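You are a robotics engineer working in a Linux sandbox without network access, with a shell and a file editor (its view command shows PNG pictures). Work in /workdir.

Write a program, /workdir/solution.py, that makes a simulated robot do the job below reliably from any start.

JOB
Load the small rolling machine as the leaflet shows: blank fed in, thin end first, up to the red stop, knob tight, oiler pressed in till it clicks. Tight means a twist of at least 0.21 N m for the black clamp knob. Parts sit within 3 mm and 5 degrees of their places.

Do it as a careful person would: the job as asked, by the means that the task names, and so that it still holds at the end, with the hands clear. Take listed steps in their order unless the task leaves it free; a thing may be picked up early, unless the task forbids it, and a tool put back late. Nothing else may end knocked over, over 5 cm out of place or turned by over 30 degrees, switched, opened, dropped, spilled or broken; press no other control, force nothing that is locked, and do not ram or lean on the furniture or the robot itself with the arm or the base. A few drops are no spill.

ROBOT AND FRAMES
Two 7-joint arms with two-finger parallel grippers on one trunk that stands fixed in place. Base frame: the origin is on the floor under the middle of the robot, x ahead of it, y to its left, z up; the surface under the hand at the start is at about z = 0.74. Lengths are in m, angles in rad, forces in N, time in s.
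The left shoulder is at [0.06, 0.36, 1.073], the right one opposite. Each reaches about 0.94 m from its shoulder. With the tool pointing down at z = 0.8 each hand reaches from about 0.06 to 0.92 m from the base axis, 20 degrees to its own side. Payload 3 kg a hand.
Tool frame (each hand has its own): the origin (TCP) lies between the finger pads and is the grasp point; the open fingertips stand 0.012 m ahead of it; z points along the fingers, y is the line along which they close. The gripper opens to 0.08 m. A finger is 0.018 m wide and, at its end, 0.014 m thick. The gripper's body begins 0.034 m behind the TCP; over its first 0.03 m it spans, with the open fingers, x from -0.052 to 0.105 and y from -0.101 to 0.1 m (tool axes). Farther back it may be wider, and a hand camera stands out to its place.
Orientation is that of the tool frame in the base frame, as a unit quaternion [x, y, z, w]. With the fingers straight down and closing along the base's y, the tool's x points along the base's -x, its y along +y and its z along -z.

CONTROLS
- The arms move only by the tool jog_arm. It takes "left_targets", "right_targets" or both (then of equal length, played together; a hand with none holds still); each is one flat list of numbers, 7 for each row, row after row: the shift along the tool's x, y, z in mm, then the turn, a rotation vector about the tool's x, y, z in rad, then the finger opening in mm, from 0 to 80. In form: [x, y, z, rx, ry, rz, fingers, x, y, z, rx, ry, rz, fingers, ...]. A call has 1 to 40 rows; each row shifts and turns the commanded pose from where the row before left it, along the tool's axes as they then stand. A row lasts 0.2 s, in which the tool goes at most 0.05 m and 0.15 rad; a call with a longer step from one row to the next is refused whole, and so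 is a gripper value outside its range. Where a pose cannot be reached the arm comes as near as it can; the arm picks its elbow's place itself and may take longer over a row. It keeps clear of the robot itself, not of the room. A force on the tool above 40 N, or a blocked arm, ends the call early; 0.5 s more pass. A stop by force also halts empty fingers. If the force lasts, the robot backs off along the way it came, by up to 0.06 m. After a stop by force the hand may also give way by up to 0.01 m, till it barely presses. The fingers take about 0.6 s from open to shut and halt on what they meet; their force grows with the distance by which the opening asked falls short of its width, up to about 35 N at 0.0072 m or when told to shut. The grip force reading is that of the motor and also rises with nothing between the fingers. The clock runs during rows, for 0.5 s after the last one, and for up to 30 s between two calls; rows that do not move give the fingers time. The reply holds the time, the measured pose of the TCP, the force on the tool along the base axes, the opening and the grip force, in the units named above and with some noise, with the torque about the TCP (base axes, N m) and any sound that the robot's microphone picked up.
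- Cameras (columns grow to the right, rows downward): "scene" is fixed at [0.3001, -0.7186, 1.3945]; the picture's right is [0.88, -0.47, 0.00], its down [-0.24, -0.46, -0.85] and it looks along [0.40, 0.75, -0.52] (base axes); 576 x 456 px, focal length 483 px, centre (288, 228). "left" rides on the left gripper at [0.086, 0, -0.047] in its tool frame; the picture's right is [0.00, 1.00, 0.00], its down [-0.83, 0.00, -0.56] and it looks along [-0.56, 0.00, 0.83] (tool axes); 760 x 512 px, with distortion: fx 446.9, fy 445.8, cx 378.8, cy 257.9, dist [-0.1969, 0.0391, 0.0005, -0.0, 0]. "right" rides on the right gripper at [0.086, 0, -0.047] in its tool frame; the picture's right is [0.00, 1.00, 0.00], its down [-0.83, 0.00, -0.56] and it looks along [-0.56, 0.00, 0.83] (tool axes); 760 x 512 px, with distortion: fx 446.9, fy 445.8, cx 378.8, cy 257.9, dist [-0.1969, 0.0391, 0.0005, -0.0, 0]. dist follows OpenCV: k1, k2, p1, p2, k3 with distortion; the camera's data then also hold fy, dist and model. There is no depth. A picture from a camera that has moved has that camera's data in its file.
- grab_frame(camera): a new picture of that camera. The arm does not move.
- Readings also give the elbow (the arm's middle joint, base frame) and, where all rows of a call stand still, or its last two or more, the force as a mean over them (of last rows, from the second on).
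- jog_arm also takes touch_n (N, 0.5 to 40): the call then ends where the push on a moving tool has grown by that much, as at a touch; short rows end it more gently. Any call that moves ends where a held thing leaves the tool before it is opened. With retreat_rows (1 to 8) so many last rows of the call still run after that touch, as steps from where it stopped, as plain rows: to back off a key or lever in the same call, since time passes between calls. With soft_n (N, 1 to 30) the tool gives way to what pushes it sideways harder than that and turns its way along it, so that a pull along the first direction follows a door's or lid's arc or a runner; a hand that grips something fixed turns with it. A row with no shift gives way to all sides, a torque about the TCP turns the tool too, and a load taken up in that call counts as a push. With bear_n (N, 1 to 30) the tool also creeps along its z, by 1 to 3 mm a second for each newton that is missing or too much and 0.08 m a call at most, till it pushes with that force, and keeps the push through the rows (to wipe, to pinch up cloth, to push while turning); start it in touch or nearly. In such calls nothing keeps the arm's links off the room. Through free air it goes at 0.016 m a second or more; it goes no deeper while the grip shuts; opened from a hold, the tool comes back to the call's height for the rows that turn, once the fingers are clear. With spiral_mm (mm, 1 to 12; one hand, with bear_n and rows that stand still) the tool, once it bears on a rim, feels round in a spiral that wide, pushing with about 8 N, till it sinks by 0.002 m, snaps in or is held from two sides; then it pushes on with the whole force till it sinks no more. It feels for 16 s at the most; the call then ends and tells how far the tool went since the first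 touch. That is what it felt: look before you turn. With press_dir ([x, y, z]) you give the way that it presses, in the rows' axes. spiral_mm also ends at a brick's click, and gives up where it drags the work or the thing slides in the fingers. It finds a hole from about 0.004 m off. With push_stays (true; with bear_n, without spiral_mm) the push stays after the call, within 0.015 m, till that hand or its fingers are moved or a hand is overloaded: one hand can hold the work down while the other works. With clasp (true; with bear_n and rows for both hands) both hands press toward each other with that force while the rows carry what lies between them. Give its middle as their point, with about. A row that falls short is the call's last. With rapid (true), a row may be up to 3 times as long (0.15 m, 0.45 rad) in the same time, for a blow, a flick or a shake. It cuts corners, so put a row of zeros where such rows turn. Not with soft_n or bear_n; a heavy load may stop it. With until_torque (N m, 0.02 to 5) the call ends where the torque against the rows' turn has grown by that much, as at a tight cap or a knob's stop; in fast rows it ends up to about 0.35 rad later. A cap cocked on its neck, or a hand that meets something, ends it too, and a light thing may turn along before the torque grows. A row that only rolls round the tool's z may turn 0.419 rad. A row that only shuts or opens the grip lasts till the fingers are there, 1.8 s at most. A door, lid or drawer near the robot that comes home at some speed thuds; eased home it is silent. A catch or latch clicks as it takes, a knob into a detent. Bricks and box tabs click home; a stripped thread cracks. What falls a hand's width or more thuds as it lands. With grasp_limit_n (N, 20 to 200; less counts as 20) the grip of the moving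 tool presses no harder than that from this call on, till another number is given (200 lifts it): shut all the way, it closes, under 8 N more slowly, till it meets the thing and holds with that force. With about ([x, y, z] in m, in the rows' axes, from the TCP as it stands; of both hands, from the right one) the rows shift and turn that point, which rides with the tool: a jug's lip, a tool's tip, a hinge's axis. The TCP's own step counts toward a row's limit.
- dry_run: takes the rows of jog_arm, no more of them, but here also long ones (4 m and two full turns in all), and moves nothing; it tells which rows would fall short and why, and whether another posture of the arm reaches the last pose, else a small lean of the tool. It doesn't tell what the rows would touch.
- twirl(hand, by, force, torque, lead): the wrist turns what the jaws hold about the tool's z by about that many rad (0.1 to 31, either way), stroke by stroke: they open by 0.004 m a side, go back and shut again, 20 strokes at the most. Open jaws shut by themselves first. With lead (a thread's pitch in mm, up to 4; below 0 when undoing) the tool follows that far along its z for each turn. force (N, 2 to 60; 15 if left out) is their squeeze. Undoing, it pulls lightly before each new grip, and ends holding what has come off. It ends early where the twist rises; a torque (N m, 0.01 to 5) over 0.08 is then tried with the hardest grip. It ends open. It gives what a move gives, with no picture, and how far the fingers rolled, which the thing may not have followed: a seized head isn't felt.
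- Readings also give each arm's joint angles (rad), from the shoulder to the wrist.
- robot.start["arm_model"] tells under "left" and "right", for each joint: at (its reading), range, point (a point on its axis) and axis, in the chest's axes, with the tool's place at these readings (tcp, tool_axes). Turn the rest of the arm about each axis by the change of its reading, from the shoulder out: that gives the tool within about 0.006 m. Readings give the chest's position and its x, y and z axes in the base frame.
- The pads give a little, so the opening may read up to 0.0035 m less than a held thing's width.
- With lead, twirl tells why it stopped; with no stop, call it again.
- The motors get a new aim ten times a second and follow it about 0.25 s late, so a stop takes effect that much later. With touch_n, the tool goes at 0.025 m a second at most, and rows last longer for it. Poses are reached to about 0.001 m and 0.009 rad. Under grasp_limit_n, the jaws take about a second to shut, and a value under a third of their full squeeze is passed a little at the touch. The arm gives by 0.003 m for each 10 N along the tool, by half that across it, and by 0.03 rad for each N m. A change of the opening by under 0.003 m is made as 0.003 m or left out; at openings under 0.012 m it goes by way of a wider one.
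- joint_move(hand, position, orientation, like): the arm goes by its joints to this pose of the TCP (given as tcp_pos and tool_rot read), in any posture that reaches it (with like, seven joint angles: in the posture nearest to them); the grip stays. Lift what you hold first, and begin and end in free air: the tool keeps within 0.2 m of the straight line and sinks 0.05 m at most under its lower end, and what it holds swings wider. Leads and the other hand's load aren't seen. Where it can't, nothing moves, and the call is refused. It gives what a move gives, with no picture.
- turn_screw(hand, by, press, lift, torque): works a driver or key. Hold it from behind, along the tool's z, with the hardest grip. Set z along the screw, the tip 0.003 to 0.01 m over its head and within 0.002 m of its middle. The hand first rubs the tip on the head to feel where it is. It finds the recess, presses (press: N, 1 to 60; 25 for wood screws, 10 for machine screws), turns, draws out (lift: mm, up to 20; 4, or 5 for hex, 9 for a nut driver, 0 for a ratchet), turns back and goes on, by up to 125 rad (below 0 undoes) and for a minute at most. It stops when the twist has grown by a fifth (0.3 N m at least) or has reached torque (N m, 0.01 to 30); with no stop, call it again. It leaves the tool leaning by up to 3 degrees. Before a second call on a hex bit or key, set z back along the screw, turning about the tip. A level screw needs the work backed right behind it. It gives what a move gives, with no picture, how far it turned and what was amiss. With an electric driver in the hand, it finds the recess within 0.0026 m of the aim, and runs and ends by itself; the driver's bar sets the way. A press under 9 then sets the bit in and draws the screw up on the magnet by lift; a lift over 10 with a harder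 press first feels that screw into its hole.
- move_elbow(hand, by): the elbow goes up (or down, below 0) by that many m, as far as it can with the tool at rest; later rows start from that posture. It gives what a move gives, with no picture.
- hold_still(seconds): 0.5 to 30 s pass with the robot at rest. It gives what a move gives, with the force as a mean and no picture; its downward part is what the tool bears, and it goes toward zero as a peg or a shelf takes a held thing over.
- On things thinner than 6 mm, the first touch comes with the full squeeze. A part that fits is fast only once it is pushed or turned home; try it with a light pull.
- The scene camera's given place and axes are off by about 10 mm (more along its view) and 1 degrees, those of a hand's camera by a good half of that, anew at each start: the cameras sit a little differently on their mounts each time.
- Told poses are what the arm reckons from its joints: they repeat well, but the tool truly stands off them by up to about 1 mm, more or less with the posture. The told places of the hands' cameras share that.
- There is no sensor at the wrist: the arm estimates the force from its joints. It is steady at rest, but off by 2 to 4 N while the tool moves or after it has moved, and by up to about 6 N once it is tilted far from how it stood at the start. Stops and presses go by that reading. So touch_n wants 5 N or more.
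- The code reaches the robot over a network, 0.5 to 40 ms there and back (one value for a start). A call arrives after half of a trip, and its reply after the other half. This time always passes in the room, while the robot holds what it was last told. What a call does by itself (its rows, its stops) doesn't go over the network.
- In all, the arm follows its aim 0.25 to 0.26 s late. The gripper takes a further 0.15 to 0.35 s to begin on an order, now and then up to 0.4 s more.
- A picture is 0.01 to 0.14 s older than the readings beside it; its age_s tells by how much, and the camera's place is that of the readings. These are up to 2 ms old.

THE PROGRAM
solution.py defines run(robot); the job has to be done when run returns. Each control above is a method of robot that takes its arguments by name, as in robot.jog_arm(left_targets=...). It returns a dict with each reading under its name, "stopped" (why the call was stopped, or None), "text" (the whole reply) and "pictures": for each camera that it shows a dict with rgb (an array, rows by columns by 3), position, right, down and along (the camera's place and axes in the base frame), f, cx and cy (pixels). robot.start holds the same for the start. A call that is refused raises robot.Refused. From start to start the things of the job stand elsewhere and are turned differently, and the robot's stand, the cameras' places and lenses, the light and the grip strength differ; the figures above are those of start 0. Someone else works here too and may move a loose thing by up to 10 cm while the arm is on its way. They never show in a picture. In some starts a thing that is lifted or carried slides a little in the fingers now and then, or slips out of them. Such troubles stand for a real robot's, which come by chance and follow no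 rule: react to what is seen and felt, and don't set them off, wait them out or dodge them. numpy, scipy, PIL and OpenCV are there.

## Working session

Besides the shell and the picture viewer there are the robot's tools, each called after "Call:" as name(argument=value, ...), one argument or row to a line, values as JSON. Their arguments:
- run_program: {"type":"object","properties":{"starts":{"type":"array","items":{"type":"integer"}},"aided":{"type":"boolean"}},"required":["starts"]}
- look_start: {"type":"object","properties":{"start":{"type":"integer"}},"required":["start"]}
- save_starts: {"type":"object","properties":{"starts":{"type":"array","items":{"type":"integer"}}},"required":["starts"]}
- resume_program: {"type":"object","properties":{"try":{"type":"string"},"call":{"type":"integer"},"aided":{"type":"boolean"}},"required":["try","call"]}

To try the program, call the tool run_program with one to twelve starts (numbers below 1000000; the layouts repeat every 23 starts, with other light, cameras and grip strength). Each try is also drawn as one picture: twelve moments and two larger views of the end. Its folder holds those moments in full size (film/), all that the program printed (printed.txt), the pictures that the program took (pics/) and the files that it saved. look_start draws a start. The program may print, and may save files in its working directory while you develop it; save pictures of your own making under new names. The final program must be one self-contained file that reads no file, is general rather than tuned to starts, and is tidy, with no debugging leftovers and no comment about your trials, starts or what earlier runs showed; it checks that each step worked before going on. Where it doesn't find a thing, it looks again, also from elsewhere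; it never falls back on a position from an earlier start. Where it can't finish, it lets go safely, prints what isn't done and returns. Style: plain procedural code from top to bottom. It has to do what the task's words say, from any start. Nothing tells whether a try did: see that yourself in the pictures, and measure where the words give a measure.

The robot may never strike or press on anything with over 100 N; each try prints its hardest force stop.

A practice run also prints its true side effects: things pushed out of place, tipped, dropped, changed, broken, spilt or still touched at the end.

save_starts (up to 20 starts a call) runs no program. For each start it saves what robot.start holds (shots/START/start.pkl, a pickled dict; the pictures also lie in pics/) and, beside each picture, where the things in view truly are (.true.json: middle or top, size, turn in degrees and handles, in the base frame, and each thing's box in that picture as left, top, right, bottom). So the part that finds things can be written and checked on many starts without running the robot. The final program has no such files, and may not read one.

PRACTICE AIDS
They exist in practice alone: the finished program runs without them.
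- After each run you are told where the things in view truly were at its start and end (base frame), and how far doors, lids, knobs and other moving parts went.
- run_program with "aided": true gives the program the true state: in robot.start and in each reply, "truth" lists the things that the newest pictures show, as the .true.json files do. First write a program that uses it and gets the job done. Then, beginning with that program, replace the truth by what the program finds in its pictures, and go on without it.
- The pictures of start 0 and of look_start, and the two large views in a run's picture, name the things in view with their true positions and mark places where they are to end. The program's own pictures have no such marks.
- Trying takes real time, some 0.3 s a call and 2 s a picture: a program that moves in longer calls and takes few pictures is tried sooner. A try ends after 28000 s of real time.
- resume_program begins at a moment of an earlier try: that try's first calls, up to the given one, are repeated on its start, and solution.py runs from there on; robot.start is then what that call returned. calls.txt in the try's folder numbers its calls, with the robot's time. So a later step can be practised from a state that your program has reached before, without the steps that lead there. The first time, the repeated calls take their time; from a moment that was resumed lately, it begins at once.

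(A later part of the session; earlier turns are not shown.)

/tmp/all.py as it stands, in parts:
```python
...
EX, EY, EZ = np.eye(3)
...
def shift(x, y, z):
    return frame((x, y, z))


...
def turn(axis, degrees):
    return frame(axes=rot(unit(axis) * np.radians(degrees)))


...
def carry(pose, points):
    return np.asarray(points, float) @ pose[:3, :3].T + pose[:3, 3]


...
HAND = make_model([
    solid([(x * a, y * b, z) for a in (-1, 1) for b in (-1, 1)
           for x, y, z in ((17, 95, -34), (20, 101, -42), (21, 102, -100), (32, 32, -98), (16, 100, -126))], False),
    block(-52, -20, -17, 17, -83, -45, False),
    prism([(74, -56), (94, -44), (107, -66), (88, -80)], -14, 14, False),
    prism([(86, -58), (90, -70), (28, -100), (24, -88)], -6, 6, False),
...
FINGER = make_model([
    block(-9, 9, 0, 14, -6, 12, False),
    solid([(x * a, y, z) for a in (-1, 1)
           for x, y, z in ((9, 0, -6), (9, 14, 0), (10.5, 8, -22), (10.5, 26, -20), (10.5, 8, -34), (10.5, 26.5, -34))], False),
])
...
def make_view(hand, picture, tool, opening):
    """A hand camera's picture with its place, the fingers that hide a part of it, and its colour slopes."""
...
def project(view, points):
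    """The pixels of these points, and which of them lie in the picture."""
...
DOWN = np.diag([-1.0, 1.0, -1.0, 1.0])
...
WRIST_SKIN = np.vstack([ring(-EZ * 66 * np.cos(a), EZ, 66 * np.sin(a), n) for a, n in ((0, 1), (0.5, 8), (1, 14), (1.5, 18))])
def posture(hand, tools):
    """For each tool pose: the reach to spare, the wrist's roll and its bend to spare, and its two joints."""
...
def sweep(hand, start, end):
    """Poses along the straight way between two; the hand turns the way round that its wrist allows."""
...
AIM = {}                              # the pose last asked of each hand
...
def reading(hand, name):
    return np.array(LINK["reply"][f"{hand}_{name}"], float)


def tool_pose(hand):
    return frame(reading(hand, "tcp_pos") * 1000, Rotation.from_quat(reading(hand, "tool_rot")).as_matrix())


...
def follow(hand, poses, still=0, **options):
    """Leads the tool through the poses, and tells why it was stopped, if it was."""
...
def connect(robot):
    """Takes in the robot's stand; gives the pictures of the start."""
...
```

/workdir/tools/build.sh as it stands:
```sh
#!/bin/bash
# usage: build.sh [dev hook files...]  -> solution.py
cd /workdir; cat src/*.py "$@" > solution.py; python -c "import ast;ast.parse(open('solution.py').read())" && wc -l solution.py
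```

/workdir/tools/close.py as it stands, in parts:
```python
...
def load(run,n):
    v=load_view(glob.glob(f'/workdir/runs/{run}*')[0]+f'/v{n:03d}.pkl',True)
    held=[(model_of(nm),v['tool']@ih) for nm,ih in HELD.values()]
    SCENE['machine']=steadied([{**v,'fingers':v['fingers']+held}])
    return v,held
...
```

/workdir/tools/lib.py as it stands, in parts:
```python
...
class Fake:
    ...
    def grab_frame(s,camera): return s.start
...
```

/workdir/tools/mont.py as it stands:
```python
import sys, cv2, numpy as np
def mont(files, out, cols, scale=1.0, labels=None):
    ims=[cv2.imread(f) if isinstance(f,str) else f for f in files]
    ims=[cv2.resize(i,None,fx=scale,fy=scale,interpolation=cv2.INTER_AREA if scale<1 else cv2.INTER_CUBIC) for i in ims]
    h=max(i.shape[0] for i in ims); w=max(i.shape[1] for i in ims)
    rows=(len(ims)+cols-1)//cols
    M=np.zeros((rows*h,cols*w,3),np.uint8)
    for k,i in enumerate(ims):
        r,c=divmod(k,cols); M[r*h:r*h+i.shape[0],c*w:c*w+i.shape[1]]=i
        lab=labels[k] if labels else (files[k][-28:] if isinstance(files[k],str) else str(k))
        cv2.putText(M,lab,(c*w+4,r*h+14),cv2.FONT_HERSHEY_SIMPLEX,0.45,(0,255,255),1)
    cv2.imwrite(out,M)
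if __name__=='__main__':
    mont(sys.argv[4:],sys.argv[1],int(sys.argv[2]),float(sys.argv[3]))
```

View /tmp/o.png

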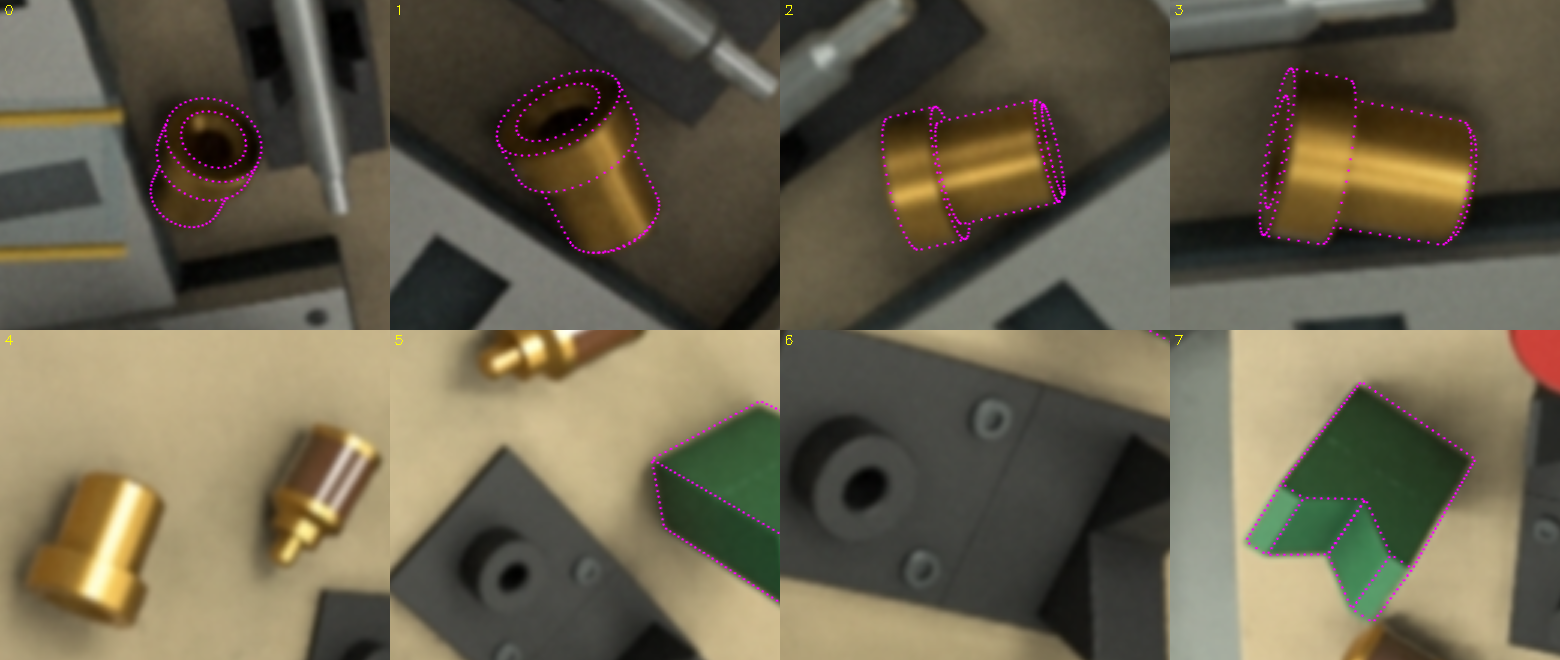

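```bash
cd /workdir && cat > dev/hook_b.py <<'EOF'


def run(robot):
    connect(robot)
    hand = "right"
    out = []
    for lean, yaw in ((0, -120), (0, -75), (0, -30), (0, 15), (0, 60), (0, 105), (40, -30), (40, 60), (40, 150)):
        T = shift(500, -350, 1010) @ turn(EY, -lean) @ turn(EZ, yaw) @ DOWN
        follow(hand, list(sweep(hand, AIM[hand], T)[1:]), still=2)
        out.append((robot.grab_frame(camera="scene")["pictures"]["scene"], tool_pose(hand), reading(hand, "joint angles")))
    _pk.dump(out, open("wrist.pkl", "wb"))
EOF
tools/build.sh dev/hook_log.py dev/hook_b.py
```

```text
2060 solution.py
```

Call:
run_program(
  starts=[0],
)

```text
start 0: the program ran to its end; ended at 29 s after 18 calls; force stops 0; side effects: none; picture: runs/026_start0/film.png
truly, at the start (base frame, m): green vee rest middle [0.545, 0.207, 0.769], turned -159.0 degrees; green vee rest middle [0.64, -0.056, 0.769], turned -49.0 degrees; red depth stop middle [0.642, 0.34, 0.796], turned -84.0 degrees; bronze guide bush middle [0.678, 0.431, 0.756], turned 61.0 degrees; short steel blank middle [0.685, -0.07, 0.766], turned -90.0 degrees; blue pusher block middle [0.56, -0.096, 0.774], turned -103.0 degrees; clear die guard middle [0.786, -0.327, 0.803], turned -129.0 degrees; black clamp knob middle [0.617, -0.227, 0.752], turned -140.0 degrees; brass drip oiler middle [0.574, 0.325, 0.752], turned -116.0 degrees
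truly, at the end (base frame, m): green vee rest middle [0.545, 0.207, 0.769], turned -159.0 degrees; green vee rest middle [0.64, -0.056, 0.769], turned -49.0 degrees; red depth stop middle [0.642, 0.34, 0.796], turned -84.0 degrees; bronze guide bush middle [0.678, 0.431, 0.756], turned 61.0 degrees; short steel blank middle [0.685, -0.07, 0.766], turned -90.0 degrees; blue pusher block middle [0.56, -0.096, 0.774], turned -103.0 degrees; clear die guard middle [0.786, -0.327, 0.803], turned -129.0 degrees; black clamp knob middle [0.617, -0.227, 0.752], turned -140.0 degrees; brass drip oiler middle [0.574, 0.325, 0.752], turned -116.0 degrees
```

```bash
cd /workdir && cat > /tmp/w.py <<'EOF'
exec(open('/workdir/tools/lib.py').read())
D=pickle.load(open(glob.glob('/workdir/runs/026*')[0]+'/wrist.pkl','rb'))
ims=[]
OFF=np.array(eval(sys.argv[1])) if len(sys.argv)>1 else np.zeros(3)
for pic,T,q in D:
    pic=dict(pic);pic.setdefault('dist',[0]*5);v=make_view('left',pic,T,80);v['off']=shift(*OFF);v['fingers']=[]
    z=2;im=cv2.resize(v['rgb'].clip(0,255).astype(np.uint8)[:,:,::-1],None,fx=z,fy=z,interpolation=cv2.INTER_CUBIC)
    def poly(P,c): cv2.polylines(im,[cv2.convexHull((project(v,P)[0]*z).round().astype(np.int32))],True,c,1,cv2.LINE_AA)
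    for s in HAND['solids']: poly(carry(T,s['corners']),(255,0,255))
    for a in (0,180):
        for s in FINGER['solids']: poly(carry(T@turn(EZ,a)@shift(0,40,0),s['corners']),(0,0,255))
    for j in posture('right',T[None])['joints'][0]: poly(j+np.vstack([WRIST_SKIN,-WRIST_SKIN]),(0,200,0))
    for e,c in ((EX,(0,0,255)),(EY,(0,255,0))):
        a,b=(project(v,carry(T,[(0,0,-110),np.array((0,0,-110))+e*100]))[0]*z).astype(int);cv2.arrowedLine(im,tuple(a),tuple(b),c,1)
    c=(project(v,carry(T,(0,0,-125)))[0]*z).astype(int);c=c.clip((330,350),(820,560))
    ims.append(im[c[1]-350:c[1]+350,c[0]-330:c[0]+330])
mont(ims,'/tmp/o.png',3,0.72)
EOF
python /tmp/w.py
```

```text
(no output)
```

View /tmp/o.png

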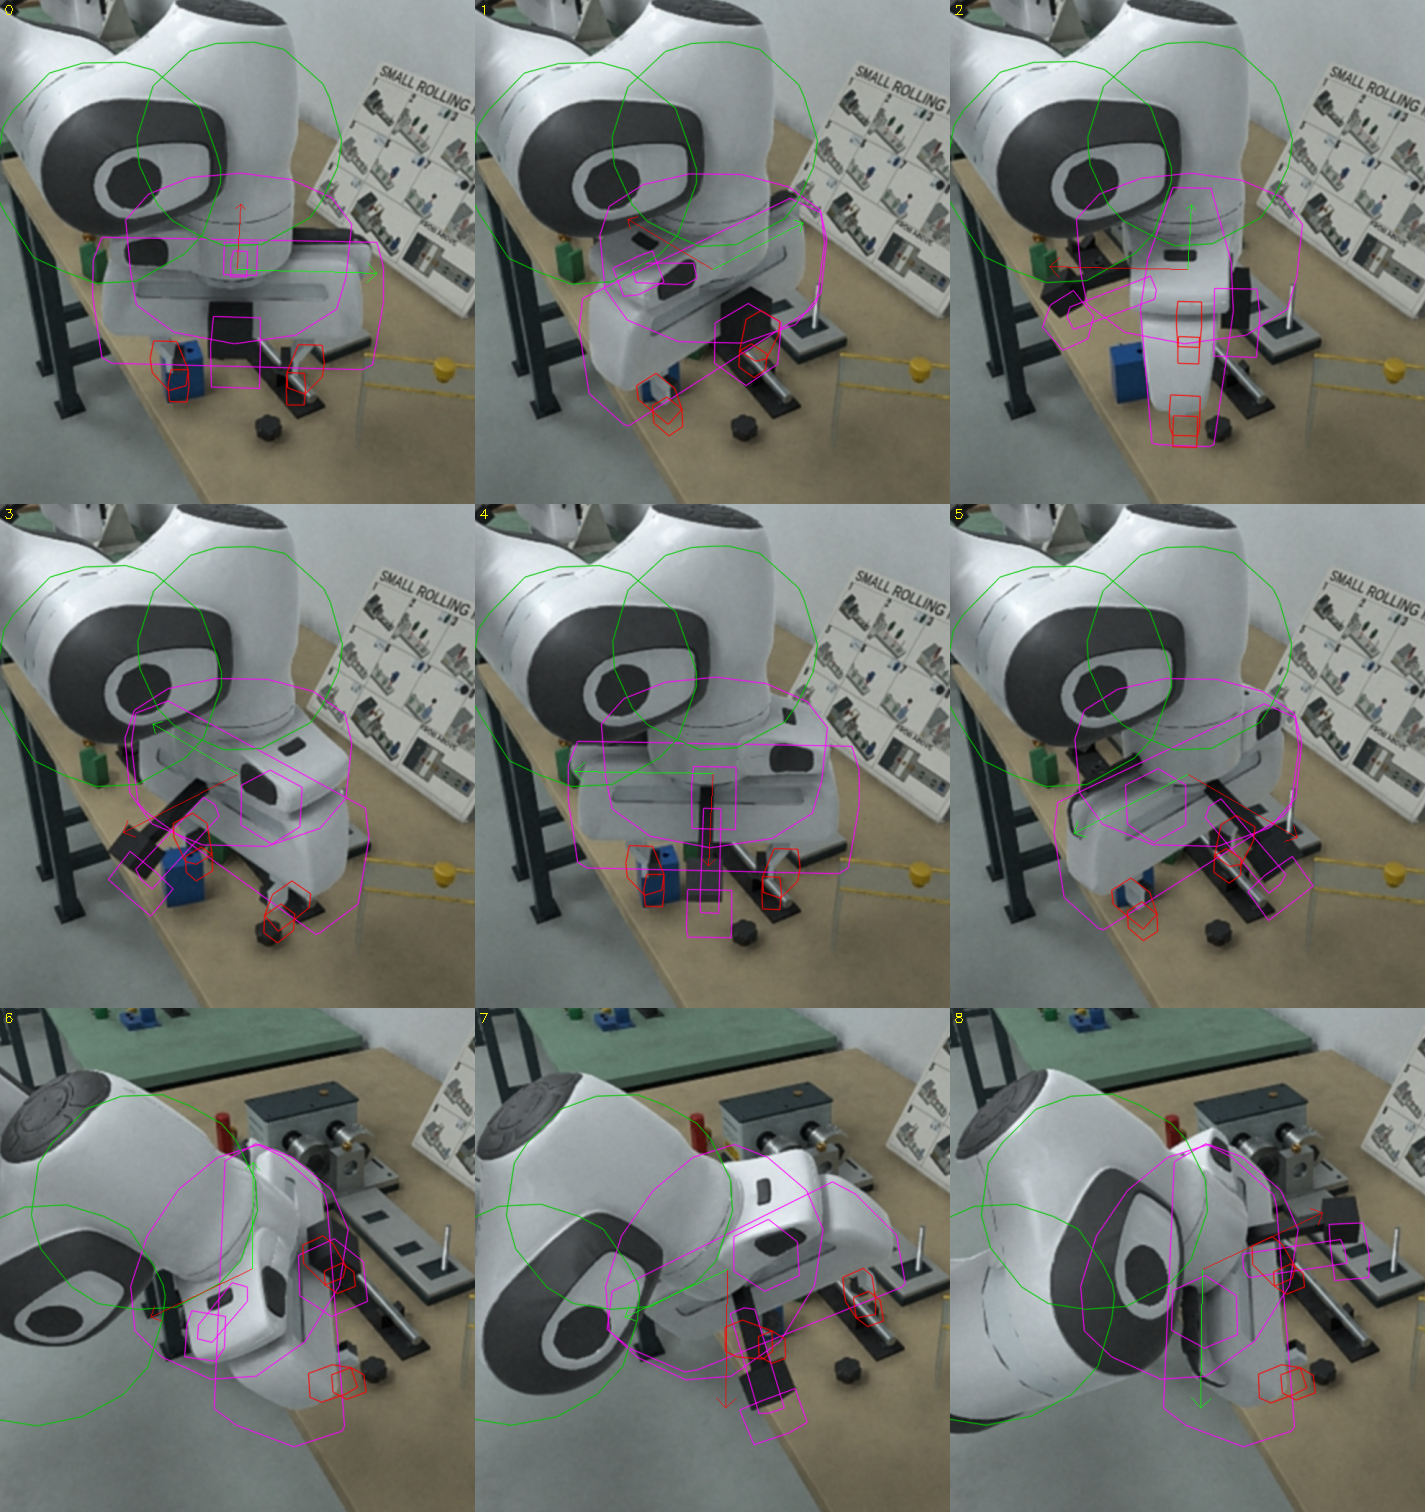

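```bash
cd /workdir && ps aux | grep -v grep | grep python | head; wc -l src/*.py; cat src/10_geom.py src/20_models.py
```

```text
  202 src/10_geom.py
  118 src/20_models.py
  273 src/30_see.py
  149 src/40_room.py
  165 src/50_move.py
  171 src/60_find.py
  175 src/70_plan.py
  318 src/80_act.py
  245 src/85_steps.py
  165 src/90_job.py
 1981 total
import cv2
import numpy as np
from scipy import ndimage
from scipy.spatial import ConvexHull
from scipy.spatial.transform import Rotation

# ---------------------------------------------------------------- poses (4 x 4, lengths in mm)

EX, EY, EZ = np.eye(3)


def unit(v):
    return np.asarray(v, float) / np.linalg.norm(v)


def frame(place=(0, 0, 0), axes=np.eye(3)):
    pose = np.eye(4)
    pose[:3, :3], pose[:3, 3] = axes, place
    return pose


def shift(x, y, z):
    return frame((x, y, z))


def rot(vector):
    return cv2.Rodrigues(np.asarray(vector, float).copy())[0]


def rotvec(axes):
    return Rotation.from_matrix(axes[:3, :3]).as_rotvec()


def turn(axis, degrees):
    return frame(axes=rot(unit(axis) * np.radians(degrees)))


def inv(pose):
    return frame(-pose[:3, :3].T @ pose[:3, 3], pose[:3, :3].T)


def carry(pose, points):
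    return np.asarray(points, float) @ pose[:3, :3].T + pose[:3, 3]


def nudged(pose, step):
    """The pose after a shift and a turn (six numbers) in its own axes."""
    return pose @ frame(step[:3], rot(step[3:]))


def raised(pose, by):
    return shift(0, 0, by) @ pose


def spun(pose, centre, angles):
    """The pose turned by each of these angles about the vertical through the centre."""
    return np.array([frame(centre) @ turn(EZ, angle) @ frame(-centre) @ pose for angle in angles])


def angle_between(a, b):
    return np.degrees(np.arccos(np.clip(unit(a) @ unit(b), -1, 1)))


def upright(pose, own_axis, direction):
    """The pose turned about its origin, by the least angle, till its own axis has that direction."""
    now = pose[:3, :3] @ own_axis
    axis = np.cross(now, direction)
    if np.linalg.norm(axis) < 1e-9:
        return pose.copy()
    return frame(pose[:3, 3], turn(axis, angle_between(now, direction))[:3, :3] @ pose[:3, :3])


# ---------------------------------------------------------------- shapes made of convex solids

def solid(corners, fitted=True):
    """A convex solid. The edges of a fitted one are looked for in the pictures."""
    corners = np.asarray(corners, float)
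    hull = ConvexHull(corners)
    edges = []
    for i, triangle in enumerate(hull.simplices):
        for k, j in enumerate(hull.neighbors[i]):
            a, b = hull.equations[i, :3], hull.equations[j, :3]
            if fitted and j > i and a @ b < 0.99999:
                edges.append((*corners[np.delete(triangle, k)], a, b))
    first = np.unique(hull.equations.round(4) + 0.0, axis=0, return_index=True)[1]
    return {"corners": corners, "planes": hull.equations[first], "edges": edges,
            "triangles": corners[hull.simplices], "middle": corners.mean(0), "clear": False, "dull": False,
            "radius": np.linalg.norm(corners - corners.mean(0), axis=1).max() + 2}


def dull(part):
    """A solid whose faces look alike, so that only its outline shows."""
    return {**part, "dull": True}


def block(x0, x1, y0, y1, z0, z1, fitted=True):
    return solid([(x, y, z) for x in (x0, x1) for y in (y0, y1) for z in (z0, z1)], fitted)


def prism(outline, y0, y1, fitted=True):
    """An outline in x and z, drawn out along y."""
    return solid([(x, y, z) for x, z in outline for y in (y0, y1)], fitted)


def ring(centre, axis, radius, count=24):
    u = unit(np.cross(axis, EX if abs(axis[0]) < 0.9 else EY))
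    angles = np.arange(count) * 2 * np.pi / count
    return centre + radius * (np.outer(np.cos(angles), u) + np.outer(np.sin(angles), np.cross(axis, u)))


def lathe(origin, axis, profile, fitted=True, count=24):
    """A turned solid; the profile lists (distance along the axis, radius)."""
    return solid(np.vstack([ring(np.add(origin, axis * s), axis, r, count) for s, r in profile]), fitted)


def vee(x, half, notch, apex, y0, y1, z0, z1, fitted=True):
    """The two halves of a block with a V notch along y."""
    return [prism([(x, z0), (x + s * half, z0), (x + s * half, z1), (x + s * notch, z1), (x, apex)], y0, y1, fitted)
            for s in (-1, 1)]


def mark(points, normal):
    """A closed line on a face: the rim of a pocket, a hole or a screw head."""
    points = np.asarray(points, float)
    return [(a, b, normal, normal) for a, b in zip(points, np.roll(points, -1, 0))]


def pocket(x, y, z, dx, dy):
    return mark([(x + a * dx / 2, y + b * dy / 2, z) for a, b in ((-1, -1), (1, -1), (1, 1), (-1, 1))], EZ)


def hole(centre, axis, radius):
    return mark(ring(np.array(centre, float), axis, radius, 16), axis)


def depth_in(model, points):
    """How deep each point lies in the model's solids; below 0 outside them."""
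    over = points @ model["planes"][:, :3].T + model["planes"][:, 3]
    return -np.maximum.reduceat(over, model["firsts"], axis=1).min(1)


def make_model(solids, marks=(), spacing=2.0):
    """Gathers solids into one rigid thing, with points spread along its edges and over its faces."""
    model = {"solids": solids, "planes": np.vstack([s["planes"] for s in solids]),
             "firsts": np.cumsum([0] + [len(s["planes"]) for s in solids[:-1]]),
             "corners": np.vstack([s["corners"] for s in solids]), "slack": 0.4}
    low, high = model["corners"].min(0), model["corners"].max(0)
    model["middle"], model["radius"] = (low + high) / 2, np.linalg.norm(high - low) / 2
    rows = [np.zeros((0, 13))]
    for source, edges in enumerate([s["edges"] for s in solids] + list(marks)):
        for a, b, n1, n2 in edges:
            count = max(1, round(np.linalg.norm(b - a) / spacing))
            at = a + np.outer((np.arange(count) + 0.5) / count, b - a)
            rows.append(np.hstack([at, np.tile([*unit(b - a), *n1, *n2, source], (count, 1))]))
    rows = np.vstack(rows)
    at, n1, n2 = rows[:, :3], rows[:, 6:9], rows[:, 9:12]
    cosine = (n1 * n2).sum(1, keepdims=True)
    bend = np.maximum(np.sqrt(np.maximum(1 - cosine ** 2, 0)), 1e-6)
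    keep = depth_in(model, at) < 0.2
    for a, b in ((n1, n2), (n2, n1)):
        beyond = at + 0.4 * (b - a * cosine) / bend
        flush = (depth_in(model, beyond - 0.05 * a) > 0) & (depth_in(model, beyond + 0.05 * a) < 0)
        keep &= ~flush | (bend[:, 0] < 0.01)
    rows = rows[keep]
    outline_only = np.isin(rows[:, 12], [i for i, part in enumerate(solids) if part["dull"]])
    model.update(at=rows[:, :3], way=rows[:, 3:6], n1=rows[:, 6:9], n2=rows[:, 9:12], source=rows[:, 12],
                 sharp=((cosine[:, 0] < 0.85) | (bend[:, 0] < 0.01))[keep] & ~outline_only)
    return model


def skin(solids, spacing):
    """Points spread over the faces of some solids."""
    points = []
    for a, b, c in np.vstack([s["triangles"] for s in solids]):
        n = int(np.ceil(max(np.linalg.norm(b - a), np.linalg.norm(c - a), np.linalg.norm(c - b)) / spacing * 1.5))
        u, v = np.nonzero(np.add.outer(np.arange(n + 1), np.arange(n + 1)) <= n)
        points.append(a + np.outer(u / n, b - a) + np.outer(v / n, c - a))
    points = np.vstack(points)
    return points[np.unique(np.round(points / spacing), axis=0, return_index=True)[1]]


def hidden_by(model, pose, points, eye):
    """Which points the model hides from the eye."""
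    back = inv(pose)
    points, eye = carry(back, points), carry(back, eye)
    rays = points - eye
    length = np.linalg.norm(rays, axis=1)
    hidden = np.zeros(len(points), bool)
    for part in model["solids"]:
        to_middle = part["middle"] - eye
        along = rays @ to_middle / length
        near = np.nonzero((to_middle @ to_middle - along ** 2 < part["radius"] ** 2) & ~hidden
                          & (along - part["radius"] < length))[0]
        if len(near) and not part["clear"]:
            rate = rays[near] @ part["planes"][:, :3].T
            rate[np.abs(rate) < 1e-9] = 1e-9
            meet = -(part["planes"][:, :3] @ eye + part["planes"][:, 3] + model["slack"]) / rate
            enter = np.where(rate < 0, meet, 0).max(1)
            hidden[near] = np.maximum(enter, 0) < np.where(rate > 0, meet, 1).min(1).clip(max=1)
    return hidden


# ---------------------------------------------------------------- the things of the job
# The machine's frame lies on the bench top; its y is the way in which the blank is fed.

AXIS_Z, FLOOR_Z = 70.0, 16.0          # heights of the feed axis and of all pockets' floors
RAIL_Z, PLATE_Z = 22.0, 28.0
REST_YS = (-102.0, -198.0)
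STUD = np.array([23.0, -258.0, 92.0])
SOCKET = np.array([0.0, -7.0, 109.4])
STOP_Y, GUARD_Y, HOLDER_Y, PUSHER_X = 88.0, 44.0, -20.0, 11.0

MACHINE = make_model([
    block(-35, 48, -301, -22, 0, FLOOR_Z, False),
    block(-33.5, 47.1, -300.1, -23, FLOOR_Z, RAIL_Z, False),
    block(-98, 98, -22, 210, 0, FLOOR_Z, False),
    block(-96, 96, -23.8, 115.8, FLOOR_Z, PLATE_Z),
    block(-90, 90, 118, 208, FLOOR_Z, 118, False),
    dull(block(-93.7, 93.2, 115, 209.3, 117.6, 122.6)),
    block(-26, 26, HOLDER_Y, 6.1, PLATE_Z, 100.2),
    lathe(SOCKET, EZ, [(-9.2, 8), (0, 8)]),
    lathe(STUD, EZ, [(-76, 3.9), (0, 3.9)]),
    *[lathe((x, 0, AXIS_Z), EY, profile, False, 12) for x in (-42, 42)
      for profile in ([(25, 37), (65, 37)], [(65, 10), (110, 10)], [(109, 19), (118, 19)], [(17, 16), (25, 16)])],
    dull(block(-122, -78, -370.3, -70, 0.4, 4)),
    *vee(-100, 17, 13, 16, -143, -127, 4, 29, False), *vee(-100, 17, 13, 16, -313, -297, 4, 29, False),
    dull(block(-181.1, -128.9, 16.2, 128.1, 0.4, 4)),
    lathe((-155, 38, 0), EZ, [(4, 10.6), (15.5, 10.6)]),
    *vee(-155, 22, 18, 8, 100, 123, 4, 26, False),
], [
    mark([(-33.5, -24, RAIL_Z), (-33.5, -300.1, RAIL_Z), (47.1, -300.1, RAIL_Z), (47.1, -24, RAIL_Z)], EZ)[:3],
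    *[pocket(0, y, RAIL_Z, 40.8, 24.8) for y in REST_YS], pocket(PUSHER_X, STUD[1], RAIL_Z, 50.8, 36.8),
    pocket(0, STOP_Y, PLATE_Z, 20.8, 20.8), *[pocket(x, GUARD_Y, PLATE_Z, 5.9, 57.4) for x in (-86.5, 86.5)],
    hole(SOCKET, EZ, 4.4), hole((0, HOLDER_Y, AXIS_Z), -EY, 14.5),
    *[hole((x, y, PLATE_Z + 0.3), EZ, 4.5) for x in (-84, 84) for y in (-10, 102)],
], 3.0)


# Each part's z is its axis or its upright; standing parts have their origin under the foot.
def turned(*profiles):
    return [lathe((0, 0, 0), EZ, profile) for profile in profiles]


def footed(outline, half, chamfer):
    """A prism along y whose foot is chamfered; the outline lists (x, z), and x = 0 is a cut through the part."""
    foot = [(x - np.sign(x) * chamfer, side * (half - chamfer), 0) for x, z in outline if z == 0 for side in (-1, 1)]
    return solid(foot + [(x, side * half, max(z, chamfer)) for x, z in outline for side in (-1, 1)])


def lobes(profile):
    """A grip with six lobes, as three pairs; the profile lists (height, mean radius)."""
    angles = np.array([-38, -30, -15, -7.5, 0, 7.5, 15, 30, 38])
    bulge = np.where(np.abs(angles) > 30, 0.85, 1 + 0.077 * np.cos(np.radians(6 * angles)))
    return [solid([turn(EZ, a + pair + side)[:3, 0] * radius * b + EZ * z
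                   for z, radius in profile for a, b in zip(angles, bulge) for side in (0, 180)]) for pair in (0, 60, 120)]


MODELS = {
    "rest": make_model([footed([(0, 0), (s * 20, 0), (s * 20, 57), (s * 13.3, 57), (0, 43.9)], 11.95, 1.3) for s in (-1, 1)]),
    "stop": make_model([footed([(-9.8, 0), (9.8, 0), (9.8, 88), (-9.8, 88)], 9.8, 2)]
                       + turned([(88, 9), (92, 13), (109.9, 13), (112, 11.1)])),
    "bush": make_model(turned([(-12, 16.9), (0, 16.9)], [(0, 13), (24.7, 13), (26.2, 11.5)]), [hole((0, 0, -12), -EZ, 11.5)]),
    "blank": make_model(turned([(-150, 6), (-149, 7.05), (126.1, 7.05), (130, 4.4)], [(130, 4.4), (149.1, 4.4), (150, 3.5)])),
    "pusher": make_model([footed([(-25.1, 0), (25.1, 0), (25.1, 68), (-25.1, 68)], 18.05, 1.3),
                          lathe((-11, 0, 54), EY, [(18, 7), (31.1, 7), (34.8, 5.1)])], [hole((12, 0, 68), EZ, 4.8)]),
    "knob": make_model(turned([(0, 8.5), (10, 8.5)]) + lobes([(10, 15.85), (20.8, 15.85), (24, 13.1)])),
    "oiler": make_model(turned([(0, 2.9), (0.8, 3.7), (9.1, 3.7)], [(9.1, 8), (14.2, 8)], [(14.2, 8), (17.1, 12), (20.2, 12)],
                               [(20.2, 11.85), (40.3, 11.85)], [(40.3, 12), (43.4, 12), (46, 4)])),
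    "guard": make_model([dull(block(-89.4, 89.4, s * 24.2, s * 27.9, 102, 103.75)) for s in (-1, 1)]
                        + turned([(102, 6.9), (109, 6.9)], [(109, 6.9), (111.8, 11.9), (123.9, 11.9), (126, 10.1)])
                        + [{**dull(pane), "clear": True} for pane in (block(-89.2, -84.25, -27.45, 27.45, 0, 101.7),
                                                                      block(84.25, 89.2, -27.45, 27.45, 0, 101.7),
                                                                      block(-89, 89, -27.4, 27.4, 97.5, 101.7, False))]),
}

# Each part's colour, with the solids that have it, and into how many like sectors it falls about its z.
PAINT = {"rest": ("green", [0, 1]), "stop": ("red", [0, 1]), "bush": ("gold", [0, 1]), "blank": ("grey", [0, 1]),
         "pusher": ("blue", [0]), "knob": ("black", [1, 2, 3]), "oiler": ("gold", [0, 1, 2, 3, 4]), "guard": ("gold", [0, 1, 3])}
SECTORS = {"rest": 2, "stop": 4, "bush": 36, "blank": 36, "pusher": 1, "knob": 6, "oiler": 36, "guard": 2}

# The ways in which each part can lie, as turns from its upright; the first is how it is laid out.
STANCES = {"rest": [(EX, 0), (EX, 90), (EY, 90), (EX, 180)], "stop": [(EX, 0), (EX, 88), (EX, 180)],
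           "bush": [(EX, 99), (EX, 0), (EX, 180)], "blank": [(EX, 90)],
           "pusher": [(EX, 0), (EX, 90), (EY, 90), (EY, -90), (EX, 180), (EX, -65)],
           "knob": [(EX, 0), (EX, 180), (EX, 52)], "oiler": [(EX, 90), (EX, 180)], "guard": [(EX, 0), (EX, 90)]}
STEADY = {"rest": STANCES["rest"][:3], "stop": STANCES["stop"][:2], "pusher": STANCES["pusher"][:4], "bush": STANCES["bush"][:2],
          "knob": STANCES["knob"][:1] + STANCES["knob"][2:], "oiler": STANCES["oiler"][:1],
          "blank": STANCES["blank"], "guard": STANCES["guard"][:1]}

# Where each part belongs, in the machine's frame and in the leaflet's order.
PLACES = {"front rest": shift(0, REST_YS[0], FLOOR_Z), "rear rest": shift(0, REST_YS[1], FLOOR_Z),
          "stop": shift(0, STOP_Y, FLOOR_Z), "bush": shift(0, HOLDER_Y, AXIS_Z) @ turn(EX, -90),
          "blank": shift(0, STOP_Y - 160, AXIS_Z) @ turn(EX, -90), "pusher": shift(PUSHER_X, STUD[1], FLOOR_Z),
          "knob": shift(*STUD[:2], FLOOR_Z + 68), "oiler": shift(*(SOCKET - 9 * EZ)), "guard": shift(0, GUARD_Y, FLOOR_Z)}

LEAFLET = make_model([prism([(0, 0), (0, 3), (189, 265), (193, 265), (193, 0)], -210, 210)], spacing=5.0)

# The hand in the tool's frame, and one finger with its pad on the plane y = 0.
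HAND = make_model([
    solid([(x * a, y * b, z) for a in (-1, 1) for b in (-1, 1)
           for x, y, z in ((17, 95, -34), (20, 101, -42), (21, 102, -100), (32, 32, -98), (16, 100, -126))], False),
    block(-52, -20, -17, 17, -83, -45, False),
    prism([(74, -56), (94, -44), (107, -66), (88, -80)], -14, 14, False),
    prism([(86, -58), (90, -70), (28, -100), (24, -88)], -6, 6, False),
    lathe((0, 0, 0), EZ, [(-150, 78), (-106, 78)], False, 12),
])
FINGER = make_model([
    block(-9, 9, 0, 14, -6, 12, False),
    solid([(x * a, y, z) for a in (-1, 1)
           for x, y, z in ((9, 0, -6), (9, 14, 0), (10.5, 8, -22), (10.5, 26, -20), (10.5, 8, -34), (10.5, 26.5, -34))], False),
])
FINGER["slack"] = -1.5


# The sharp edges of each finger's black pad, on the side that the camera sees.
PAD_EDGES = [((8.65, 9.5, -4), (8.65, 9.5, 7)), ((-6, 7.8, -6.35), (6, 7.8, -6.35)),
             ((8.55, 3, 9.8), (8.55, 7, 9.8)), ((-8.8, 3, -5.6), (-8.8, 7, -5.6))]
PADS = [make_model([block(-1, 1, 4, 5, 0, 1, False)],
                   [[(*np.multiply(edge, (side, 1, 1)), *[unit((side, 0, -1))] * 2) for edge in PAD_EDGES]], 1.0)
        for side in (1, -1)]
```

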